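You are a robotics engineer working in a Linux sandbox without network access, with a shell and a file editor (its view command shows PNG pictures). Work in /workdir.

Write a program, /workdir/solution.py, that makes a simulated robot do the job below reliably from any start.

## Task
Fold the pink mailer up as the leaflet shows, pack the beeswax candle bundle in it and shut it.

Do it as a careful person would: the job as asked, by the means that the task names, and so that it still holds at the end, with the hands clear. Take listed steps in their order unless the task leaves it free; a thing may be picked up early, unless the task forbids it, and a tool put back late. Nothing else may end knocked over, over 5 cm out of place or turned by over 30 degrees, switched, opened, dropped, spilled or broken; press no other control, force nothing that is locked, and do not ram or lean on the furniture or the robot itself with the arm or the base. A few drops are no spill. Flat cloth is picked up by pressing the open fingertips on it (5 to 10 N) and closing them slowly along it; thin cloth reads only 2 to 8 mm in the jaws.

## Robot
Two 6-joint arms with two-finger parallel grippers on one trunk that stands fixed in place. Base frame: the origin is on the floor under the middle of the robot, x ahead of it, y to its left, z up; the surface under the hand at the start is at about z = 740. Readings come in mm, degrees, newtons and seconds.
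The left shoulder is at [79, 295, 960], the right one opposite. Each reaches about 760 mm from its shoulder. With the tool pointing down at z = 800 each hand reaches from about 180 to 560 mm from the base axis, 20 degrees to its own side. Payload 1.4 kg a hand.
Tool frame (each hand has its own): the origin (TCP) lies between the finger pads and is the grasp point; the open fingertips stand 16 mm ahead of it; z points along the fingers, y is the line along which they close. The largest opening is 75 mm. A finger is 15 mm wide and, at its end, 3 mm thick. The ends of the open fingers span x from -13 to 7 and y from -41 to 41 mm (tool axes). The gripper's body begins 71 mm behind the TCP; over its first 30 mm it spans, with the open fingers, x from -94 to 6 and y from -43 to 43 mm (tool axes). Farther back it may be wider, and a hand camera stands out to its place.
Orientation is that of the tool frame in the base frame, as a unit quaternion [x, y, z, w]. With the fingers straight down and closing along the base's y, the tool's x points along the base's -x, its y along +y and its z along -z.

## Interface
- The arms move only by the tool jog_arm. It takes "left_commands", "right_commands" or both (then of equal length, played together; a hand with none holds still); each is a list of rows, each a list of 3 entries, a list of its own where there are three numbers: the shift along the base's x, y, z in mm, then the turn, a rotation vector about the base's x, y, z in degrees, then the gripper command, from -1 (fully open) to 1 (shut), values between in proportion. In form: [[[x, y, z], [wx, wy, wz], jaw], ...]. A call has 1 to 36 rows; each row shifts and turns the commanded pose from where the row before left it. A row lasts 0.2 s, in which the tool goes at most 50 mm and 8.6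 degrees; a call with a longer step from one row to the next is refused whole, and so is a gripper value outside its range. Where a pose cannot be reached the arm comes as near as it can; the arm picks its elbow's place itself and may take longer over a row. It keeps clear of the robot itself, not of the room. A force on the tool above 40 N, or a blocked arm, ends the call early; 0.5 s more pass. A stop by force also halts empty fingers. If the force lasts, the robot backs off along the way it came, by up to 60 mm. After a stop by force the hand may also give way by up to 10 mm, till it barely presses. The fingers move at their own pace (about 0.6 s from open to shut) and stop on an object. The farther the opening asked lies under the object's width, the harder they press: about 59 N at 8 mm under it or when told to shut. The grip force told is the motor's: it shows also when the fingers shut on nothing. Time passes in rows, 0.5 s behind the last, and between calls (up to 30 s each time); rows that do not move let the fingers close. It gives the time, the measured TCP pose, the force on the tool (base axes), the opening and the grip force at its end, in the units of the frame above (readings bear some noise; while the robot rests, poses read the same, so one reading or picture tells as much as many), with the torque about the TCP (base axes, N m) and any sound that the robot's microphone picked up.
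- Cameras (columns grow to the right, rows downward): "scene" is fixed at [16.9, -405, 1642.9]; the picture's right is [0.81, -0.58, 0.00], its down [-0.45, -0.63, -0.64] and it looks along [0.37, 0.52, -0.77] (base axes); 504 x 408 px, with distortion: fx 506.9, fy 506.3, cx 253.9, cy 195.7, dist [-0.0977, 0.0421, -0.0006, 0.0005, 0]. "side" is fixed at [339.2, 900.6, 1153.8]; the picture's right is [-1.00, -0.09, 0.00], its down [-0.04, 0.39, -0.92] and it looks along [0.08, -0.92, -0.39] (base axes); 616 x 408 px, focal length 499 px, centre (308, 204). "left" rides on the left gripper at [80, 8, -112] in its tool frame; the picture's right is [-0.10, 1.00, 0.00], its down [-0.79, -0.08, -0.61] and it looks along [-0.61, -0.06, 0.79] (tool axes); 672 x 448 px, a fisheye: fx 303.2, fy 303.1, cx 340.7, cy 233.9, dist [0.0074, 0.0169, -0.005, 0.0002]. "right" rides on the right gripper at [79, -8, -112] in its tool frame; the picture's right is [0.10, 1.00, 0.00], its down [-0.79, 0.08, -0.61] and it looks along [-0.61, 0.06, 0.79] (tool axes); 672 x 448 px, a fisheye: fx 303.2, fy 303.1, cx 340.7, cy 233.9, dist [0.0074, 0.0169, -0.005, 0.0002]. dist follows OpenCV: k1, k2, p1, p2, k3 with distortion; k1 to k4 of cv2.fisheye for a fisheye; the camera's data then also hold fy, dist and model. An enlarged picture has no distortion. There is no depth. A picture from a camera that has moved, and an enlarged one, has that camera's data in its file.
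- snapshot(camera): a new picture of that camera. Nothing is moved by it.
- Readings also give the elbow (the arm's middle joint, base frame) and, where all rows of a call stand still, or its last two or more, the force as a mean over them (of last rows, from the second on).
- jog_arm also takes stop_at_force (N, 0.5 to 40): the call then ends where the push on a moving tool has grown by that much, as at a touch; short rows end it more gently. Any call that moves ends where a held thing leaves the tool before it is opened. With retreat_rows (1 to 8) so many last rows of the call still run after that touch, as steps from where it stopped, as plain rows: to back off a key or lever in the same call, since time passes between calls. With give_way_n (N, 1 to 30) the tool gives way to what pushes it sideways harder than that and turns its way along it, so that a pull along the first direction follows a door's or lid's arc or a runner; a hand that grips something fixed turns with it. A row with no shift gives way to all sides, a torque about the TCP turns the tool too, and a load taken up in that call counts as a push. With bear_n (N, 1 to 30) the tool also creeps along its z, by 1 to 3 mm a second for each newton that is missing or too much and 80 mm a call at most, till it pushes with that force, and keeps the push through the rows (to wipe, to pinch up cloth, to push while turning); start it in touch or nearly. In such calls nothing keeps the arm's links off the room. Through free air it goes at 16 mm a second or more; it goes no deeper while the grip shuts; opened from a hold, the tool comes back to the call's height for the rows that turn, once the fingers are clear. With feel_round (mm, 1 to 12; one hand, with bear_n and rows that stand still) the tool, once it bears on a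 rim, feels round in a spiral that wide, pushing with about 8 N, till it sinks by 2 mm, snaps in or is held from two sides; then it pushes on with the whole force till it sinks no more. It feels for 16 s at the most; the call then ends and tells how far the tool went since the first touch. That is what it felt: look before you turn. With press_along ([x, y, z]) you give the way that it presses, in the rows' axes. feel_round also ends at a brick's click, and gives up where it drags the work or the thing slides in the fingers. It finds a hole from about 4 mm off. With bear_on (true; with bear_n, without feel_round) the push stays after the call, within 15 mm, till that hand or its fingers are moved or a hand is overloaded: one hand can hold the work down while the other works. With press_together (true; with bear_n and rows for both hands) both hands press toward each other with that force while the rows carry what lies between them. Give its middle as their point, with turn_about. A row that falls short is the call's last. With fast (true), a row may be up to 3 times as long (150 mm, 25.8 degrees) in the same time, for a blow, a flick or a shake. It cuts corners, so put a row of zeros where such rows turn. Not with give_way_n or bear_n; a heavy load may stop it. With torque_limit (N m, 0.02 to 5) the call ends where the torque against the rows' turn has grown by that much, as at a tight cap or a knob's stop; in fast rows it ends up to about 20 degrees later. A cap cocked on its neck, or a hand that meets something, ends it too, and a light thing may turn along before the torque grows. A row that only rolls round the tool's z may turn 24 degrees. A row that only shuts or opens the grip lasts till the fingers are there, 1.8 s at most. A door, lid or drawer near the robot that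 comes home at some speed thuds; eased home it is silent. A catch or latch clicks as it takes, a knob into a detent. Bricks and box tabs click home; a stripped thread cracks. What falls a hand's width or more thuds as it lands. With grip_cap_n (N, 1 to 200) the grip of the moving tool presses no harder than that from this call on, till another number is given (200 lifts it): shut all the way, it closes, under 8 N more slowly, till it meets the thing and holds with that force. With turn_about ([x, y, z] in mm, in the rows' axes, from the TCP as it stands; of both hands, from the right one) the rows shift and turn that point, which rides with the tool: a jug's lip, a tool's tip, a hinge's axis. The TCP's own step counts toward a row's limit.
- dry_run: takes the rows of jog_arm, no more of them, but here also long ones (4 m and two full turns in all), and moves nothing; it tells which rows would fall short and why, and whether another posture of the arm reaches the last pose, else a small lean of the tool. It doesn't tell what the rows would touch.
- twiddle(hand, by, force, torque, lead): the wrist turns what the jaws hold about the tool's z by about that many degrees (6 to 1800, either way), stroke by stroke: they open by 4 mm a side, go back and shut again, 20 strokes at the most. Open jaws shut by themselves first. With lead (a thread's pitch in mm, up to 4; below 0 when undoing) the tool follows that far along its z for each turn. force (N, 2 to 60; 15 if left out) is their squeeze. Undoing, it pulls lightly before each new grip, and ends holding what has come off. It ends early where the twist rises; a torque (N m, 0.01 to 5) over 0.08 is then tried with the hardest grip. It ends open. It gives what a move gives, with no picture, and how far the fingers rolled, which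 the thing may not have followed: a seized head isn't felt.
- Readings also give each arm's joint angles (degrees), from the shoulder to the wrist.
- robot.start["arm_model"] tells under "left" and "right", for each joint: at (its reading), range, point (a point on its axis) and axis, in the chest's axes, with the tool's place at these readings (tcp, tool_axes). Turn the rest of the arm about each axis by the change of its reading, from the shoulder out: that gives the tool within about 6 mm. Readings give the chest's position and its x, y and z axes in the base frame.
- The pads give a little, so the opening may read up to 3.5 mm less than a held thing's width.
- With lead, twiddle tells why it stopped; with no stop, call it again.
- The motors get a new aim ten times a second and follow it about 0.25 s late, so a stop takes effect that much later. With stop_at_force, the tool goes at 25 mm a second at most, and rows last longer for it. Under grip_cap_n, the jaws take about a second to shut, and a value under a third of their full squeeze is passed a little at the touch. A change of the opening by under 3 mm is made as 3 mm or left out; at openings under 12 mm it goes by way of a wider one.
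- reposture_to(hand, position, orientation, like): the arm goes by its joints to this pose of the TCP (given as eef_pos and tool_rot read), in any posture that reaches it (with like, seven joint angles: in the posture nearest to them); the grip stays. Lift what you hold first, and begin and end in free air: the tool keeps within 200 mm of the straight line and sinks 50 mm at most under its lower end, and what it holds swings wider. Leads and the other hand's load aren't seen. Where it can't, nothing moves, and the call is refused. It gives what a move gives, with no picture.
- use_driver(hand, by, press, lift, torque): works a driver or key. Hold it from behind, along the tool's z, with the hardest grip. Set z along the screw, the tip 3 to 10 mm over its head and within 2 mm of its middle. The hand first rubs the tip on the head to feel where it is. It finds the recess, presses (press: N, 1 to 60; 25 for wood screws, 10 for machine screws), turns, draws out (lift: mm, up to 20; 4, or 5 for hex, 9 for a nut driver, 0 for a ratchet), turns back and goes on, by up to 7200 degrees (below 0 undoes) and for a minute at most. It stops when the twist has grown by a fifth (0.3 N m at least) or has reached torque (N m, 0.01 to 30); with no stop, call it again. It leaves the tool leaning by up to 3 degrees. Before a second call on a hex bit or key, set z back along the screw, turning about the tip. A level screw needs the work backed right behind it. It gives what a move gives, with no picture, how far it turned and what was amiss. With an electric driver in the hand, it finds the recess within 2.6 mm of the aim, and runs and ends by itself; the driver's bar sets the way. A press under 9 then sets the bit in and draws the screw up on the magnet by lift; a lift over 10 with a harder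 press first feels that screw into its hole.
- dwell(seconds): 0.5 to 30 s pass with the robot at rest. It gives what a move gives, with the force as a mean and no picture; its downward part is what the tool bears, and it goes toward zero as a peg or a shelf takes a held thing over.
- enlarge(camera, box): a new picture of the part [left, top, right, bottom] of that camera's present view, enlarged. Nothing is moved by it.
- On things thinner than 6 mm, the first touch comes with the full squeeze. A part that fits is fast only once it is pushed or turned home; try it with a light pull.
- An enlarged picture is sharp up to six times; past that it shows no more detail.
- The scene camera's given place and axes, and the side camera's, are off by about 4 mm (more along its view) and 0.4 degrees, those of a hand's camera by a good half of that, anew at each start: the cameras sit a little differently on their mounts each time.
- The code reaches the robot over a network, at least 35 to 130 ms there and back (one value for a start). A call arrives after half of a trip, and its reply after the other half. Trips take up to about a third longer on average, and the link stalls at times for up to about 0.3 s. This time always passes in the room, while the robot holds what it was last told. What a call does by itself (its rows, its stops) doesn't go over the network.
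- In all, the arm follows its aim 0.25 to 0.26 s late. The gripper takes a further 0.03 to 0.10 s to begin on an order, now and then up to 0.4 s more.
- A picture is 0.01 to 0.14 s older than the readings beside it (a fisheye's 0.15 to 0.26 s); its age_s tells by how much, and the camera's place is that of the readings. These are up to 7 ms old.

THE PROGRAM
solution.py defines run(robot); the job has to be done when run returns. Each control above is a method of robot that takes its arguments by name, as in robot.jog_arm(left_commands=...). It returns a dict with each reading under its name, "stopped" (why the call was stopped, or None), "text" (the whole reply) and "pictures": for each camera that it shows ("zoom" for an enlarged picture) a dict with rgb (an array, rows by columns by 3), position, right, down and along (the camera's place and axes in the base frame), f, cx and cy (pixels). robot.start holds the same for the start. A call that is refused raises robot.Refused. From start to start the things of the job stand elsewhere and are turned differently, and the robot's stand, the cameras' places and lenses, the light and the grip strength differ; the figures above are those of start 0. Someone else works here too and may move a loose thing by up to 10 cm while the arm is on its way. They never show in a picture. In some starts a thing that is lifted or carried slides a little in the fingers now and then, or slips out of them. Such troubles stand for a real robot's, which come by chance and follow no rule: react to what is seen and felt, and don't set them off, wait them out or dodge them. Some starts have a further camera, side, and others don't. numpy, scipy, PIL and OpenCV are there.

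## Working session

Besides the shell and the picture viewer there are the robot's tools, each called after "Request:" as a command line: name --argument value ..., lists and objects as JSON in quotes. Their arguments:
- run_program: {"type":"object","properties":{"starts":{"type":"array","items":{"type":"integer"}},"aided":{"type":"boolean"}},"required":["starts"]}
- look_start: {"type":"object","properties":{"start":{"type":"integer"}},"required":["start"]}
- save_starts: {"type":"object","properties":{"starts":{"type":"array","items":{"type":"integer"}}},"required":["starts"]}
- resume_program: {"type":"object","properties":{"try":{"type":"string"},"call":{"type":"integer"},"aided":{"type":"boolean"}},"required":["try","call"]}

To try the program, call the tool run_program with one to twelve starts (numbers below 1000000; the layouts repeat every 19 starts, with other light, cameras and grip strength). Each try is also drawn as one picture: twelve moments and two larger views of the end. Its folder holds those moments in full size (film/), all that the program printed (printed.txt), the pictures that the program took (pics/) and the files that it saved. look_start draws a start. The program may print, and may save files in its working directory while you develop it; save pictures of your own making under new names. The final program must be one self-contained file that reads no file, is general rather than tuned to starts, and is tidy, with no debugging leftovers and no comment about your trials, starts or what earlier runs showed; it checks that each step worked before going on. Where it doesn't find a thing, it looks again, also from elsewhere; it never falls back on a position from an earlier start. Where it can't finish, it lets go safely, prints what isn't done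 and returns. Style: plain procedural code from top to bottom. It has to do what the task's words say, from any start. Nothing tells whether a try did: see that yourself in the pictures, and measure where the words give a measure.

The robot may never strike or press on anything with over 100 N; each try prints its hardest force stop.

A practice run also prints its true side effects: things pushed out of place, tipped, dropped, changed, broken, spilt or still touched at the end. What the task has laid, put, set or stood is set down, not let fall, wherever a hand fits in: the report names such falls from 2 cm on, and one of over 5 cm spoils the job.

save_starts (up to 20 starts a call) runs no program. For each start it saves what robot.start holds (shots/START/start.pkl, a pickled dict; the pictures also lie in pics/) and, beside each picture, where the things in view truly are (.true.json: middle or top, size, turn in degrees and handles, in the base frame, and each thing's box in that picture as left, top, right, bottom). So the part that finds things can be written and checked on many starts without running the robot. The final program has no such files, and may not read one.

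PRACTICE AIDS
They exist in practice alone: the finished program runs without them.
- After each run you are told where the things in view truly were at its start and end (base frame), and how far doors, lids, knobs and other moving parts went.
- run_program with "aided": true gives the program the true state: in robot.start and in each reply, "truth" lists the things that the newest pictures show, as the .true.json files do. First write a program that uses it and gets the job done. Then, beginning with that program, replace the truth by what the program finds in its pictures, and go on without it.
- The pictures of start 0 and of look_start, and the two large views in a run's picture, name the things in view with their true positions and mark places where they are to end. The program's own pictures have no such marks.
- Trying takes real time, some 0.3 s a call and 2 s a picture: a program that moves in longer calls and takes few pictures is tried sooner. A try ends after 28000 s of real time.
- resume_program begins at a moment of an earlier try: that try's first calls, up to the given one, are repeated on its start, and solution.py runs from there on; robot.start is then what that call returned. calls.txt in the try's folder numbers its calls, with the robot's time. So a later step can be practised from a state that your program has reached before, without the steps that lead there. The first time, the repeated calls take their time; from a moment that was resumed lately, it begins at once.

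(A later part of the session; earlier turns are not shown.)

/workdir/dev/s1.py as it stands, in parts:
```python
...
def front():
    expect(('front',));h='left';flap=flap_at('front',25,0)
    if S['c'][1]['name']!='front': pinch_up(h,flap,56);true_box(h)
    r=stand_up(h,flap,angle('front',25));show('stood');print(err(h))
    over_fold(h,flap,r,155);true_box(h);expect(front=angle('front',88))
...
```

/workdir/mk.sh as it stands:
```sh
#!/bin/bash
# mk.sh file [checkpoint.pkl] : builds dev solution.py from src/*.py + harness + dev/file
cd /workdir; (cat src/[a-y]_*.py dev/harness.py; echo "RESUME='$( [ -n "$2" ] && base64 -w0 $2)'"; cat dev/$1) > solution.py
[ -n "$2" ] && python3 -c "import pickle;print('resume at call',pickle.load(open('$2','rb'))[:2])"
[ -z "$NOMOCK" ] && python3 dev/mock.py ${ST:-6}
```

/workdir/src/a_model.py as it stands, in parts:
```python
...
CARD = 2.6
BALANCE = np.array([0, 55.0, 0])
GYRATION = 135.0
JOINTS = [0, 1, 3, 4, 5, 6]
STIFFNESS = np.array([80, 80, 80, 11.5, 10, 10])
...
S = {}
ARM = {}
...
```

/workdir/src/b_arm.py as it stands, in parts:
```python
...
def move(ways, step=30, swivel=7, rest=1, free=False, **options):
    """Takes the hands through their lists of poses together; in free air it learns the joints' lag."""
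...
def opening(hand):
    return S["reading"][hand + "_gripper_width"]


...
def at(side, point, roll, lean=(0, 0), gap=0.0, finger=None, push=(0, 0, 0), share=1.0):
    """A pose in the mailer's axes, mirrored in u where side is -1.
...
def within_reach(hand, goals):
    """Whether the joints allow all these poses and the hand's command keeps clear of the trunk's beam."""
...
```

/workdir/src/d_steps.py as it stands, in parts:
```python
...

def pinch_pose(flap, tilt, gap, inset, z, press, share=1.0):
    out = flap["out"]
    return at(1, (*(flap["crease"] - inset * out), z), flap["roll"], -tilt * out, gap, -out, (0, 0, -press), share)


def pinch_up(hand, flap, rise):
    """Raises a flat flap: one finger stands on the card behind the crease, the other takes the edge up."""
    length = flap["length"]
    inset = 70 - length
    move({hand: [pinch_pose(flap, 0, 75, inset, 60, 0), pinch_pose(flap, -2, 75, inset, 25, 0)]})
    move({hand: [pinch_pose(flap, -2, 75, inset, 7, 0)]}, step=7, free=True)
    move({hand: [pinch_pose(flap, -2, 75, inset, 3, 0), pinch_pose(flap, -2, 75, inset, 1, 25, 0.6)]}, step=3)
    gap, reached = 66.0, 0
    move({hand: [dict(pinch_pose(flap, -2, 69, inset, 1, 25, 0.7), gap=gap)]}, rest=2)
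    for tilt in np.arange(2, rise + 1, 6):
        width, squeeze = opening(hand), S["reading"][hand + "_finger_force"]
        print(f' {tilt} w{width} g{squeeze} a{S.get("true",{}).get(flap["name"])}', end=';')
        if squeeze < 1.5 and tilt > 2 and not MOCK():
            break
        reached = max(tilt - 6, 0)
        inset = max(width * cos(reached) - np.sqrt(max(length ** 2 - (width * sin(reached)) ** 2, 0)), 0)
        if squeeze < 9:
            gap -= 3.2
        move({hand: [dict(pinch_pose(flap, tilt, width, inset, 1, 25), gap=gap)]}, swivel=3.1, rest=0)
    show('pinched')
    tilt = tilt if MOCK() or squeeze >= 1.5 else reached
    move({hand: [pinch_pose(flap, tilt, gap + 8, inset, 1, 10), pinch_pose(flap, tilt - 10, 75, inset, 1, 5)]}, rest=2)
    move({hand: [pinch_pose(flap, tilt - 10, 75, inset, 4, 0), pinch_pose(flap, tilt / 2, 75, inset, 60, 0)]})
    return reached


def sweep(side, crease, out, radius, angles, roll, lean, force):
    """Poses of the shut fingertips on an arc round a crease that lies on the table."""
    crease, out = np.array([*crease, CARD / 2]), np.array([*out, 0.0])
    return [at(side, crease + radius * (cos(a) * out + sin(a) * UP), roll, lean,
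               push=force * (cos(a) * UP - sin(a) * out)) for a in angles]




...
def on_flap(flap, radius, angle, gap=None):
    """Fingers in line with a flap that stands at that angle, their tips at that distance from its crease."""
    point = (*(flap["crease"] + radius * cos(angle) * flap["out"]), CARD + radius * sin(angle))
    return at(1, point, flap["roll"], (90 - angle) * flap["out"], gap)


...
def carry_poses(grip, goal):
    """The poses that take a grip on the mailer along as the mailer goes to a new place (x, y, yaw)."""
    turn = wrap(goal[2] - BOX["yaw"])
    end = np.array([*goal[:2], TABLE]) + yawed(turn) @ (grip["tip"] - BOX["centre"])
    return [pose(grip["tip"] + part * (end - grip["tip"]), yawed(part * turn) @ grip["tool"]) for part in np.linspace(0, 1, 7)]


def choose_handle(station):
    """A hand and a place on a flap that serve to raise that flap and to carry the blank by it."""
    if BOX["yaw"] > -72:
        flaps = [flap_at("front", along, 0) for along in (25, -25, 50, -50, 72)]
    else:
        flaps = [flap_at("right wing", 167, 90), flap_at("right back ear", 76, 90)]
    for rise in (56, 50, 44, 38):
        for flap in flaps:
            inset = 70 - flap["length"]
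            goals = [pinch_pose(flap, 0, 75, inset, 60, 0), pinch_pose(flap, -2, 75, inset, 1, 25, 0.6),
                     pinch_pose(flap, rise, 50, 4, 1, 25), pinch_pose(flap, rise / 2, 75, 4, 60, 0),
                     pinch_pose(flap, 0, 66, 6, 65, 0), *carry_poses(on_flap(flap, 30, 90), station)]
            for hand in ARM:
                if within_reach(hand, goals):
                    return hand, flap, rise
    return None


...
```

```bash
cd /workdir
python3 - <<'EOF'
s=open('src/d_steps.py').read()
a=s.index('def pinch_up');b=s.index('def sweep')
s=s[:a]+'''def pinch_up(hand, flap, rise):
    """Raises a flat flap: one finger stands on the card behind the crease, the other takes the edge up."""
    width = flap["length"] + INSET
    wide, gap = width + 7, width - 4
    move({hand: [pinch_pose(flap, 0, wide, 60), pinch_pose(flap, -2.5, wide, 25)]})
    move({hand: [pinch_pose(flap, -2.5, wide, 7)]}, step=7, free=True)
    move({hand: [pinch_pose(flap, -2.5, wide, 3), pinch_pose(flap, -2.5, wide, 1, PRESS, 0.6)]}, step=3)
    move({hand: [dict(pinch_pose(flap, -2.5, width, 1, PRESS, 0.6), gap=gap)]}, rest=2)
    print(flap["name"], end=' ')
    for tilt in np.arange(14, rise + 1, 6):
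        if tilt > 20 and S["reading"][hand + "_finger_force"] < 5:
            gap -= 3.2
        move({hand: [dict(pinch_pose(flap, tilt, gap + 3, 1, PRESS), gap=gap)]}, swivel=3.1, rest=0)
        print(f"{tilt}:w{opening(hand)-flap['length']:.1f},g{S['reading'][hand+'_finger_force']:.0f},a{S.get('true',{}).get(flap['name'],0):.0f}", end=' ')
        if opening(hand) < flap["length"] - 2:
            break
    print()
    move({hand: [pinch_pose(flap, tilt, wide, 1, 8), pinch_pose(flap, tilt - 5, wide + 8, 1, 3)]}, rest=2)
    move({hand: [pinch_pose(flap, tilt - 5, wide + 8, 4), pinch_pose(flap, tilt / 2, wide + 8, 60)]})


'''+s[b:]
s=s.replace("def pinch_pose(flap, tilt, gap, inset, z, press, share=1.0):","def pinch_pose(flap, tilt, gap, z, press=0, share=1.0):").replace('(*(flap["crease"] - inset * out), z)','(*(flap["crease"] - INSET * out), z)')
a=s.index('            inset = 70 - flap');b=s.index('            for hand in ARM:\n                if within_reach(hand, goals)')
s=s[:a]+'''            goals = [pinch_pose(flap, 0, 70, 60), pinch_pose(flap, -2.5, 70, 1, PRESS, 0.6),
                     pinch_pose(flap, rise, 50, 1, PRESS), pinch_pose(flap, rise / 2, 75, 60),
                     pinch_pose(flap, 0, 75, 65), *carry_poses(on_flap(flap, 30, 90), station)]
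'''+s[b:]
s=s.replace("for rise in (56, 50, 44, 38):","for rise in (50, 44, 38):")
open('src/d_steps.py','w').write(s)
s=open('src/a_model.py').read()
s=s.replace("GYRATION = 135.0\n","").replace("BALANCE = np.array([0, 55.0, 0])\n","INSET = 12.0\nPRESS = 21.0\n")
open('src/a_model.py','w').write(s)
EOF
sed -i "s/pinch_up(h,flap,56)/pinch_up(h,flap,50)/" dev/s1.py; ./mk.sh s1.py runs/042_start6/ck_bundle.pkl | cut -c1-400
```

```text
resume at call (19, 'bundle')
mock ok 149
```

Request:
resume_program --try "042_start6" --call 19 --aided true

```text
start 6: the program crashed; ended at 78 s after 21 calls; force stops 0; side effects: none; picture: runs/048_start6/film.png
truly, at the start (base frame, mm): pink mailer middle [323.0, 268.0, 741.0], turned -90.0 degrees; beeswax candle bundle middle [485.0, -208.0, 757.0], turned -54.0 degrees; pink mailer inside top [327.0, 268.0, 743.0], turned -90.0 degrees; pink mailer front wall middle [244.0, 267.0, 741.0], turned to 0.0 degrees (shut 90.0, open 0.0); pink mailer left front ear middle [244.0, 383.0, 741.0], turned to -0.0 degrees (shut 90.0, open 0.0); pink mailer left outer wall middle [322.0, 389.0, 741.0], turned to -0.0 degrees (shut 90.0, open 0.0); pink mailer back wall middle [403.0, 268.0, 741.0], turned to -0.0 degrees (shut 90.0, open 0.0); pink mailer right front ear middle [246.0, 151.0, 741.0], turned to -0.0 degrees (shut 90.0, open 0.0); pink mailer left wall top middle [322.0, 418.0, 741.0], turned to 0.0 degrees (shut 90.0, open 0.0); pink mailer right outer wall middle [324.0, 146.0, 741.0], turned to -0.0 degrees (shut 90.0, open 0.0); pink mailer left back ear middle [400.0, 384.0, 741.0], turned to 0.0 degrees (shut 90.0, open 0.0); pink mailer left inner wall middle [322.0, 446.0, 741.0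], turned to 0.0 degrees (shut 90.0, open 0.0); pink mailer right wall top middle [324.0, 117.0, 741.0], turned to 0.0 degrees (shut 90.0, open 0.0); pink mailer right back ear middle [402.0, 152.0, 741.0], turned to 0.0 degrees (shut 90.0, open 0.0); pink mailer right inner wall middle [324.0, 89.0, 741.0], turned to 0.0 degrees (shut 90.0, open 0.0); pink mailer lid middle [481.0, 269.0, 741.0], turned to -0.0 degrees (shut 90.0, open 0.0)
truly, at the end (base frame, mm): pink mailer middle [322.0, 271.0, 742.0], turned -88.0 degrees; beeswax candle bundle middle [398.0, -467.0, 757.0], turned 63.0 degrees; pink mailer inside top [326.0, 271.0, 743.0], turned -88.0 degrees; pink mailer left outer wall middle [317.0, 393.0, 742.0], turned to 0.0 degrees (shut 90.0, open 0.0); pink mailer left wall top middle [316.0, 422.0, 742.0], turned to -0.0 degrees (shut 90.0, open 0.0); pink mailer left inner wall middle [315.0, 450.0, 742.0], turned to -0.0 degrees (shut 90.0, open 0.0); pink mailer left front ear middle [239.0, 384.0, 742.0], turned to 0.1 degrees (shut 90.0, open 0.0); pink mailer left back ear middle [396.0, 390.0, 742.0], turned to 0.0 degrees (shut 90.0, open 0.0); pink mailer front wall middle [242.0, 268.0, 742.0], turned to 0.0 degrees (shut 90.0, open 0.0); pink mailer back wall middle [401.0, 274.0, 741.0], turned to 0.0 degrees (shut 90.0, open 0.0); pink mailer left lid wing middle [477.0, 380.0, 742.0], turned to 0.2 degrees (shut 90.0, open 0.0); pink mailer lid middle [479.0, 277.0, 742.0], turned to 0.0 degrees (shut 90.0, open 0.0); pink mailer right outer wall middle [326.0, 150.0, 742.0], turned to 0.0 degrees (shut 90.0, open 0.0); pink mailer right front ear middle [247.0, 153.0, 742.0], turned to 0.1 degrees (shut 90.0, open 0.0); pink mailer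 right back ear middle [404.0, 158.0, 742.0], turned to 0.3 degrees (shut 90.0, open 0.0); pink mailer tuck flap middle [553.0, 279.0, 742.0], turned to 0.6 degrees (shut 90.0, open 0.0)
truly, parts that move: pink mailer front wall turns from 90 (shut) to 0 (open) degrees: 0 at the start, 0 to 0 on the way, 0 at the end; pink mailer left front ear turns from 90 (shut) to 0 (open) degrees: -0 at the start, -0 to 0.1 on the way, 0.1 at the end; pink mailer left outer wall turns from 90 (shut) to 0 (open) degrees: -0 at the start, -0 to -0 on the way, 0 at the end; pink mailer back wall turns from 90 (shut) to 0 (open) degrees: -0 at the start, -0.1 to -0 on the way, 0 at the end; pink mailer right front ear turns from 90 (shut) to 0 (open) degrees: -0 at the start, -0 to 0.1 on the way, 0.1 at the end; pink mailer left wall top turns from 90 (shut) to 0 (open) degrees: 0 at the start, 0 to 0 on the way, -0 at the end; pink mailer right outer wall turns from 90 (shut) to 0 (open) degrees: -0 at the start, -0 to 0.1 on the way, 0 at the end; pink mailer left back ear turns from 90 (shut) to 0 (open) degrees: 0 at the start, 0 to 0 on the way, 0 at the end
right wing 14:w8.8,g4,a20 20:w8.3,g0,a28 26:w5.2,g0,a33 32:w0.1,g0,a11 38:w-0.1,g0,a11 44:w-6.1,g0,a11 
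box (323.0, 269.0, 742.0, -89.0, 0)
== handle call 32
right wing 10.8
[67] stood: rw=10 | box [-2. -1.  2.] 1
e[ 0.8 -0.6 -0.4] r1 F[ 3.  7. -1.] w0 g46
[72] carried: rw=10 | box [-2. -1.  2.] 1
e[ 1.2  0.2 -0.7] r1 F[ 2.  4. -1.] w0 g46
box (322.0, 271.0, 742.0, -88.0, 0)
right wing 10.3
== carrying call 40
Traceback (most recent call last):
  File "solution.py", line 749, in run
    def run(robot): stages(robot,first,cal_left,bundle,handle,carrying,cal_other,tuck,front)
                    ~~~~~~^^^^^^^^^^^^^^^^^^^^^^^^^^^^^^^^^^^^^^^^^^^^^^^^^^^^^^^^^^^^^^^^^^
  File "solution.py", line 689, in stages
    S['stage']=f.__name__;f()
                          ~^^
  File "solution.py", line 740, in cal_other
    move({h:[pose(p,turned(cross(UP,np.array([*lean,0])*m))@yawed(sign(h)*(roll-35))@DOWN,75)]},rest=2,free=True);observe(h)
    ~~~~^^^^^^^^^^^^^^^^^^^^^^^^^^^^^^^^^^^^^^^^^^^^^^^^^^^^^^^^^^^^^^^^^^^^^^^^^^^^^^^^^^^^^^^^^^^^^^^^^^^^^^^^^
  File "solution.py", line 285, in move
    raise Trouble(f"the {hand} hand cannot reach {goal['tip'].round()}")
<run_path>.Trouble: the right hand cannot reach [336. 102. 879.]
```

```bash
cd /workdir
python3 - <<'EOF'
s=open('src/d_steps.py').read()
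a=s.index('def pinch_pose');b=s.index('def sweep')
s=s[:a]+'''def pinch_pose(flap, tilt, gap, z, press=0, share=1.0, inset=4):
    out = flap["out"]
    return at(1, (*(flap["crease"] - inset * out), z), flap["roll"], -tilt * out, gap, -out, (0, 0, -press), share)


def pinch_up(hand, flap, rise):
    """Raises a flat flap: one finger stands on the card behind the crease, the other takes the edge up."""
    length = flap["length"]
    wide, gap = length + 15, length + 0.5
    move({hand: [pinch_pose(flap, 0, wide, 60, inset=8), pinch_pose(flap, -2.5, wide, 25, inset=8)]})
    move({hand: [pinch_pose(flap, -2.5, wide, 7, inset=8)]}, step=7, free=True)
    move({hand: [pinch_pose(flap, -2.5, wide, 3, inset=8), pinch_pose(flap, -2.5, wide, 1, PRESS, 0.6, 8)]}, step=3)
    move({hand: [dict(pinch_pose(flap, -2.5, length + 8, 1, PRESS, 0.6, 8), gap=length + 4.5)]})
    move({hand: [dict(pinch_pose(flap, -2.5, length + 4, 1, PRESS, 0.6), gap=gap)]})
    print(flap["name"], opening(hand)-length, end=' ')
    for tilt in np.arange(14, rise + 1, 6):
        move({hand: [dict(pinch_pose(flap, tilt, length + 3, 1, PRESS), gap=gap)]}, swivel=3.1, rest=0)
        print(f"{tilt}:w{opening(hand)-flap['length']:.1f},g{S['reading'][hand+'_finger_force']:.0f},a{S.get('true',{}).get(flap['name'],0):.0f}", end=' ')
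    print()
    move({hand: [pinch_pose(flap, tilt, wide, 1, 8), pinch_pose(flap, tilt - 5, wide + 8, 1, 3)]}, rest=2)
    move({hand: [pinch_pose(flap, tilt - 5, wide + 8, 4), pinch_pose(flap, tilt / 2, wide + 8, 60)]})


'''+s[b:]
s=s.replace("pinch_pose(flap, 0, 70, 60), pinch_pose(flap, -2.5, 70, 1, PRESS, 0.6),","pinch_pose(flap, 0, 66, 60, inset=8), pinch_pose(flap, -2.5, 66, 1, PRESS, 0.6, 8),")
open('src/d_steps.py','w').write(s)
s=open('src/a_model.py').read()
s=s.replace("INSET = 12.0\n","").replace("PRESS = 21.0","PRESS = 22.0")
open('src/a_model.py','w').write(s)
EOF
./mk.sh s1.py runs/042_start6/ck_bundle.pkl | cut -c1-400
```

```text
resume at call (19, 'bundle')
mock ok 154
```

```bash
cd /workdir; ls; wc -l src/*.py dev/s1.py dev/harness.py dev/mock.py; cat mk.sh
```

```text
dev
geo.py
m.png
mk.sh
mockall.sh
mont.py
ov.py
ov0.png
ov10.png
pics
rect.py
rect_raw.png
rect_uv.npy
runs
shots
solution.py
src
start0
  131 src/a_model.py
  229 src/b_arm.py
   72 src/c_vision.py
  190 src/d_steps.py
   46 dev/s1.py
   76 dev/harness.py
   89 dev/mock.py
  833 total
#!/bin/bash
# mk.sh file [checkpoint.pkl] : builds dev solution.py from src/*.py + harness + dev/file
cd /workdir; (cat src/[a-y]_*.py dev/harness.py; echo "RESUME='$( [ -n "$2" ] && base64 -w0 $2)'"; cat dev/$1) > solution.py
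[ -n "$2" ] && python3 -c "import pickle;print('resume at call',pickle.load(open('$2','rb'))[:2])"
[ -z "$NOMOCK" ] && python3 dev/mock.py ${ST:-6}
```

```bash
cd /workdir; cat src/a_model.py src/b_arm.py
```

```text
import cv2
import numpy as np
from scipy.optimize import least_squares
from scipy.spatial.transform import Rotation

TABLE = 740.0
CARD = 2.6
PRESS = 22.0
JOINTS = [0, 1, 3, 4, 5, 6]
STIFFNESS = np.array([80, 80, 80, 11.5, 10, 10])
TIP = np.array([0, 0, 16.0])
UP = np.array([0, 0, 1.0])
DOWN = np.diag([-1.0, 1, -1])
HAND_CORNERS = np.array([(x, y * k, z) for k in (-1, 1) for x, y, z in (
    (0, 38, 0), (-94, 50, -65), (6, 50, -65), (-94, 43, -100), (104, 22, -120), (104, 22, -155), (-73, 29, -150),
    (-73, 29, -215), (-15, 29, -215))])

S = {}
ARM = {}
BOX = {}


class Trouble(Exception):
    """A step that could not be done."""


# ---------------------------------------------------------------- rotations

def cross(a, b):
    return np.array([a[1] * b[2] - a[2] * b[1], a[2] * b[0] - a[0] * b[2], a[0] * b[1] - a[1] * b[0]])


def about(axis, radians):
    x, y, z = axis
    k = np.array([[0, -z, y], [z, 0, -x], [-y, x, 0]])
    return np.eye(3) + np.sin(radians) * k + (1 - np.cos(radians)) * k @ k


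def yawed(degrees):
    return about(UP, np.radians(degrees))


def turned(vector):
    return Rotation.from_rotvec(np.radians(vector)).as_matrix()


def turn_of(matrix):
    return np.degrees(Rotation.from_matrix(matrix).as_rotvec())


def angle_about(axis, a, b):
    return np.arctan2(axis @ cross(a, b), a @ b - (a @ axis) * (b @ axis))


def wrap(degrees):
    return (degrees + 180) % 360 - 180


def cos(degrees):
    return np.cos(np.radians(degrees))


def sin(degrees):
    return np.sin(np.radians(degrees))


# ---------------------------------------------------------------- the mailer

def both_halves(half):
    return half + [(-u, v) for u, v in half[::-1]]


def build_panels():
    """Each panel's parent, crease (a point and the way out from it) and outline in the flat blank."""
    ear = [(92.4, 57.4), (139.3, 57.4), (143.2, 61.4), (143.2, 87.3), (118.3, 101.6), (92.4, 103.6)]
    inner = [(153.7, 51.7), (203.7, 48.7), (203.7, 41), (206.7, 37), (206.7, 20), (203.7, 17)]
    wing = [(84.6, 108.7), (91.5, 109.7), (97.5, 113), (105.5, 119.5), (113.5, 129.6), (120.5, 141),
            (127.2, 153), (127.2, 189.7), (84.6, 204.3)]
    table = {
        "base": (None, (0, 0), (0, 1), both_halves([(95.7, -54), (95.7, 54)])),
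        "front": ("base", (0, -54), (0, -1),
                  both_halves([(4, -95.2), (9.5, -100), (11, -105.4), (93.6, -105.4), (93.6, -54)])),
        "back": ("base", (0, 54), (0, 1), both_halves([(93.6, 54), (93.6, 104.9)])),
        "lid": ("back", (0, 104.9), (0, 1), both_halves([(85.7, 104.9), (85.7, 209.7)])),
        "tuck": ("lid", (0, 209.7), (0, 1),
                 both_halves([(80.4, 209.7), (80.4, 234), (78.6, 242.5), (74, 249.7), (66.8, 254.3), (58.4, 256)]))}
    for side, k in (("left", -1), ("right", 1)):
        for name, parent, crease, outline in (
                ("front ear", "front", 92.4, [(u, -v) for u, v in ear]),
                ("back ear", "back", 92.4, ear),
                ("wing", "lid", 84.6, wing),
                ("outer", "base", 95.7, [(95.7, -55.9), (146.7, -55.9), (146.7, 55.9), (95.7, 55.9)]),
                ("top", side + " outer", 146.7, [(146.7, -51.7), (153.7, -51.7), (153.7, 51.7), (146.7, 51.7)]),
                ("inner", side + " top", 153.7, inner + [(u, -v) for u, v in inner[::-1]])):
            table[side + " " + name] = (parent, (k * crease, 0), (k, 0), [(k * u, v) for u, v in outline])
    panels = {}
    for name, (parent, crease, out, outline) in table.items():
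        outline = np.array(outline, float)
        if cv2.contourArea(outline.astype("f4"), oriented=True) < 0:
            outline = outline[::-1]
        panels[name] = dict(parent=parent, crease=np.array([*crease, CARD / 2]),
                            axis=cross((*out, 0), UP), outline=outline)
    return panels


PANELS = build_panels()


def panel_places(folds):
    """For each panel the turn and shift that carry it from the flat blank to its folded place."""
    places = {"base": (np.eye(3), np.zeros(3))}
    for name, panel in PANELS.items():
        if panel["parent"]:
            turn, shift = places[panel["parent"]]
            fold = about(panel["axis"], np.radians(folds[name]))
            places[name] = (turn @ fold, shift + turn @ (panel["crease"] - fold @ panel["crease"]))
    return places


def set_box(x, y, yaw):
    BOX.update(centre=np.array([x, y, TABLE]), yaw=wrap(yaw), axes=yawed(yaw))


def from_box(point):
    return BOX["centre"] + np.asarray(point, float) @ BOX["axes"].T


def to_box(point):
    return (point - BOX["centre"]) @ BOX["axes"]


# ---------------------------------------------------------------- the arms

def read_pose(reading, hand):
    return np.array(reading[hand + "_eef_pos"]), Rotation.from_quat(reading[hand + "_tool_rot"]).as_matrix()


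def read_joints(reading, hand):
    return np.radians(reading[hand + "_joint angles"])[JOINTS]


def read_chain(start, hand):
    model = start["arm_model"][hand]
    chest, origin = np.array(start["chest axes"]).T, np.array(start["chest position"])
    axes = np.array(model["axis"])[JOINTS] @ chest.T
    axes /= np.linalg.norm(axes, axis=1)[:, None]
    points = np.array(model["point"])[JOINTS] @ chest.T + origin
    return dict(at=np.radians(model["at"])[JOINTS], range=np.radians(model["range"])[JOINTS], points=points,
                axes=axes, wrist=points[5] + axes[5] * ((points[4] - points[5]) @ axes[5]),
                tcp=chest @ np.array(model["tcp"]) + origin,
                tool=Rotation.from_matrix(chest @ np.array(model["tool_axes"]).T).as_matrix())


def forward(chain, q):
    """The TCP, the tool's axes, the Jacobian and a point on each joint's axis."""
    turn, shift, points, axes = np.eye(3), np.zeros(3), [], []
    for point, axis, angle in zip(chain["points"], chain["axes"], q - chain["at"]):
        points.append(turn @ point + shift)
        axes.append(turn @ axis)
        step = about(axis, angle)
        turn, shift = turn @ step, shift + turn @ (point - step @ point)
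    tcp, points, axes = turn @ chain["tcp"] + shift, np.array(points), np.array(axes)
    return tcp, turn @ chain["tool"], np.vstack([np.cross(axes, tcp - points).T, axes.T]), points


def inverse(chain, tcp, tool):
    """The joint angles for a pose, elbow up, or None beyond the arm's length."""
    axes, points = chain["axes"], chain["points"]
    turn = tool @ chain["tool"].T
    wrist = tcp + turn @ (chain["wrist"] - chain["tcp"])
    swing = angle_about(axes[0], chain["wrist"] - points[0], wrist - points[0])
    undo = about(axes[0], -swing)
    turn, wrist = undo @ turn, undo @ (wrist - points[0]) + points[0]
    along = turn @ axes[5]
    sway = np.sign(axes[1] @ cross(axes[4], axes[5])) * (
        np.arcsin(np.clip(axes[1] @ along, -1, 1)) - np.arcsin(axes[1] @ axes[5]))
    swayed = about(axes[4], sway)
    pitch = angle_about(axes[1], swayed @ axes[5], along)
    pitched = about(axes[1], pitch)
    roll = angle_about(axes[5], axes[4], (pitched @ swayed).T @ turn @ axes[4])
    span = wrist - pitched @ (chain["wrist"] - points[3]) - points[1]
    upper, lower = points[2] - points[1], points[3] - points[2]
    bend = (span @ span - upper @ upper - lower @ lower) / (2 * np.linalg.norm(upper) * np.linalg.norm(lower))
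    if abs(bend) > 1:
        return None
    elbow = np.arccos(bend) - angle_about(axes[1], upper, lower)
    shoulder = angle_about(axes[1], upper + about(axes[1], elbow) @ lower, span)
    q = chain["at"] + [swing, shoulder, elbow, pitch - shoulder - elbow, sway, roll]
    middle = chain["range"].mean(1)
    return (q - middle + np.pi) % (2 * np.pi) - np.pi + middle


def start_arms():
    for hand in ("left", "right"):
        reading = S["reading"]
        ARM[hand] = dict(chain=read_chain(reading, hand), command=read_pose(reading, hand),
                         q=read_joints(reading, hand), gap=75.0, push=np.zeros(6), heading=np.zeros(6),
                         drag=np.zeros(6), sag=np.zeros(6), offset=np.zeros(6), shift=np.zeros(3),
                         mount=np.zeros(6), sightings=[])


def fingertips(hand, q):
    arm = ARM[hand]
    tcp, tool = forward(arm["chain"], q + arm["offset"])[:2]
    return tcp + arm["shift"] + tool @ TIP, tool


def measured(hand):
    return fingertips(hand, read_joints(S["reading"], hand))


def pose(tip, tool, gap=None, push=None):
    """A pose of the point between the fingertips, with the opening and the force and torque to exert there."""
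    return dict(tip=np.array(tip, float), tool=tool, gap=gap, push=np.zeros(6) if push is None else push)


def aimed(hand):
    arm = ARM[hand]
    return pose(*fingertips(hand, arm["q"]), arm["gap"], arm["push"])


def joints_for(hand, goal, spare=1.5):
    arm = ARM[hand]
    q = inverse(arm["chain"], goal["tip"] - arm["shift"] - goal["tool"] @ TIP, goal["tool"])
    if q is None:
        return None
    q = q - arm["offset"]
    low, high = arm["chain"]["range"].T
    return q if np.degrees(np.minimum(q - low, high - q).min()) > spare else None


def lead_of(arm):
    """How far the joints' command has to lead to make up for friction, sag and the wanted push."""
    tcp, tool, jacobian, points = forward(arm["chain"], arm["q"])
    weight = np.zeros(6)
    for joint, place, mass in ((1, points[1:3].mean(0), 1.5), (2, points[2:4].mean(0), 1.0), (3, points[4], 0.45),
                               (4, points[5], 0.4), (5, tcp + tool @ [-44, 0, -110], 0.7)):
        weight[:joint + 1] += (jacobian[3:].T * np.cross(place - points, -0.00981 * mass * UP)).sum(1)[:joint + 1]
    friction = np.array([0.33, 0.55, 0.1, 1, 1, 0.9]) + np.array([0, 0.11, 0.175, 0.05, 0, 0]) * abs(weight)
    sag = arm["sag"] - np.array([0, 0.03, 0.04, 0.15, 0.25, 0]) * weight
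    force, torque = arm["push"][:3], arm["push"][3:] + cross(tool @ TIP, arm["push"][:3])
    return (np.radians((friction + arm["drag"]) * arm["heading"] + sag)
            + jacobian.T @ np.r_[force, torque] / 1000 / STIFFNESS)


def row_to(hand, goal):
    arm = ARM[hand]
    q = joints_for(hand, goal)
    if q is None:
        raise Trouble(f"the {hand} hand cannot reach {goal['tip'].round()}")
    arm["heading"] = np.clip(arm["heading"] + np.degrees(q - arm["q"]) * [12, 4, 5, 5, 5, 5], -1, 1)
    arm.update(q=q, push=goal["push"], gap=goal["gap"])
    tcp, tool = forward(arm["chain"], q + lead_of(arm))[:2]
    last_tcp, last_tool = arm["command"]
    shift, turn = tcp - last_tcp, turn_of(tool @ last_tool.T)
    excess = max(1, np.linalg.norm(shift) / 49, np.linalg.norm(turn) / 8.5)
    shift, turn = shift / excess, turn / excess
    arm["command"] = (last_tcp + shift, turned(turn) @ last_tool)
    return [shift.tolist(), turn.tolist(), float(np.clip(1 - goal["gap"] / 37.5, -1, 1))]


def in_steps(hand, goals, step, swivel):
    """The poses, one a row, on straight lines through the goals."""
    last, steps = aimed(hand), []
    for goal in goals:
        turn = turn_of(goal["tool"] @ last["tool"].T)
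        gap = last["gap"] if goal["gap"] is None else goal["gap"]
        count = 1 + int(max(np.linalg.norm(goal["tip"] - last["tip"]) / step, np.linalg.norm(turn) / swivel,
                            np.linalg.norm((goal["push"] - last["push"])[:3]) / 5))
        for part in np.arange(1, count + 1) / count:
            steps.append(pose(last["tip"] + part * (goal["tip"] - last["tip"]), turned(part * turn) @ last["tool"],
                              gap, last["push"] + part * (goal["push"] - last["push"])))
        last = steps[-1]
    return steps


def move(ways, step=30, swivel=7, rest=1, free=False, **options):
    """Takes the hands through their lists of poses together; in free air it learns the joints' lag."""
    steps = {hand: in_steps(hand, goals, step, swivel) for hand, goals in ways.items()}
    count = max(map(len, steps.values())) + rest
    for hand, goals in steps.items():
        for goal in goals:
            if joints_for(hand, goal) is None:
                raise Trouble(f"the {hand} hand cannot reach {goal['tip'].round()}")
    for first in range(0, count, 36):
        rows = {hand + "_commands": [row_to(hand, goals[min(k, len(goals) - 1)])
                                     for k in range(first, min(first + 36, count))]
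                for hand, goals in steps.items()}
        reading = S["reading"] = S["robot"].jog_arm(**rows, **options)
        if reading["stopped"] or "out of reach" in reading["text"]:
            for hand in ways:
                ARM[hand].update(command=read_pose(reading, hand), q=read_joints(reading, hand), push=np.zeros(6))
            raise Trouble(f"a move was stopped: {reading['stopped'] or 'out of reach'}")
    if free:
        for hand in ways:
            arm = ARM[hand]
            lag = np.clip(np.degrees(arm["q"] - read_joints(reading, hand)), -0.8, 0.8) * (abs(arm["heading"]) > 0.99)
            arm["drag"] += 0.25 * lag * arm["heading"]
            arm["sag"] += 0.15 * lag


def opening(hand):
    return S["reading"][hand + "_gripper_width"]


def raised(hand, height, gap=None):
    """The hand's pose without its push and higher by so much."""
    now = aimed(hand)
    return pose(now["tip"] + height * UP, now["tool"], gap)


def other(hand):
    return "right" if hand == "left" else "left"


def sign(hand):
    return 1 if hand == "left" else -1


def at(side, point, roll, lean=(0, 0), gap=0.0, finger=None, push=(0, 0, 0), share=1.0):
    """A pose in the mailer's axes, mirrored in u where side is -1.

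    roll is the way that the fingers' slanted edges face, lean the way that the wrist leans in degrees.
    With finger, a direction, the point and share of the push are those of the fingertip on that side.
    """
    flip = np.array([side, 1, 1])
    tilt = turned(cross(UP, np.array([*lean, 0]) * flip))
    tool = BOX["axes"] @ tilt @ yawed(90 + side * (roll - 90)) @ DOWN
    reach = np.zeros(3)
    if finger is not None:
        reach = tool[:, 1] * gap / 2 * np.sign(tool[:, 1] @ BOX["axes"] @ (np.array([*finger, 0]) * flip))
    force = BOX["axes"] @ (np.array(push) * flip)
    return pose(from_box(np.array(point) * flip) - reach, tool, gap, np.r_[force, cross(reach * share, force)])


def standing(hand, tip, heading, push):
    """Shut fingers on a point of the base frame; they lean as the reach asks."""
    home = np.array([60 - tip[0], sign(hand) * 300 - tip[1], 0])
    span = np.linalg.norm(home)
    slant = home / span * np.clip((span - 410) / 4, 0, 35) + [np.clip((300 - tip[0]) / 2.5, 0, 40), 0, 0]
    return pose(tip, turned(cross(UP, slant)) @ yawed(heading) @ DOWN, 0.0, np.r_[push, 0, 0, 0])


def within_reach(hand, goals):
    """Whether the joints allow all these poses and the hand's command keeps clear of the trunk's beam."""
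    for goal in goals:
        q = joints_for(hand, goal, 3)
        if q is None:
            return False
        tip, tool = fingertips(hand, q + lead_of(dict(ARM[hand], q=q, push=goal["push"], heading=0)))
        x, y, z = (tip + HAND_CORNERS @ tool.T).T
        if np.hypot(np.maximum(x - 150, 0), np.maximum(abs(z - 875) - 45, 0)).min() < 30:
            return False
    return True


def parked(hand):
    return pose((300, sign(hand) * 400, 930), yawed(sign(hand) * 10) @ DOWN)
```

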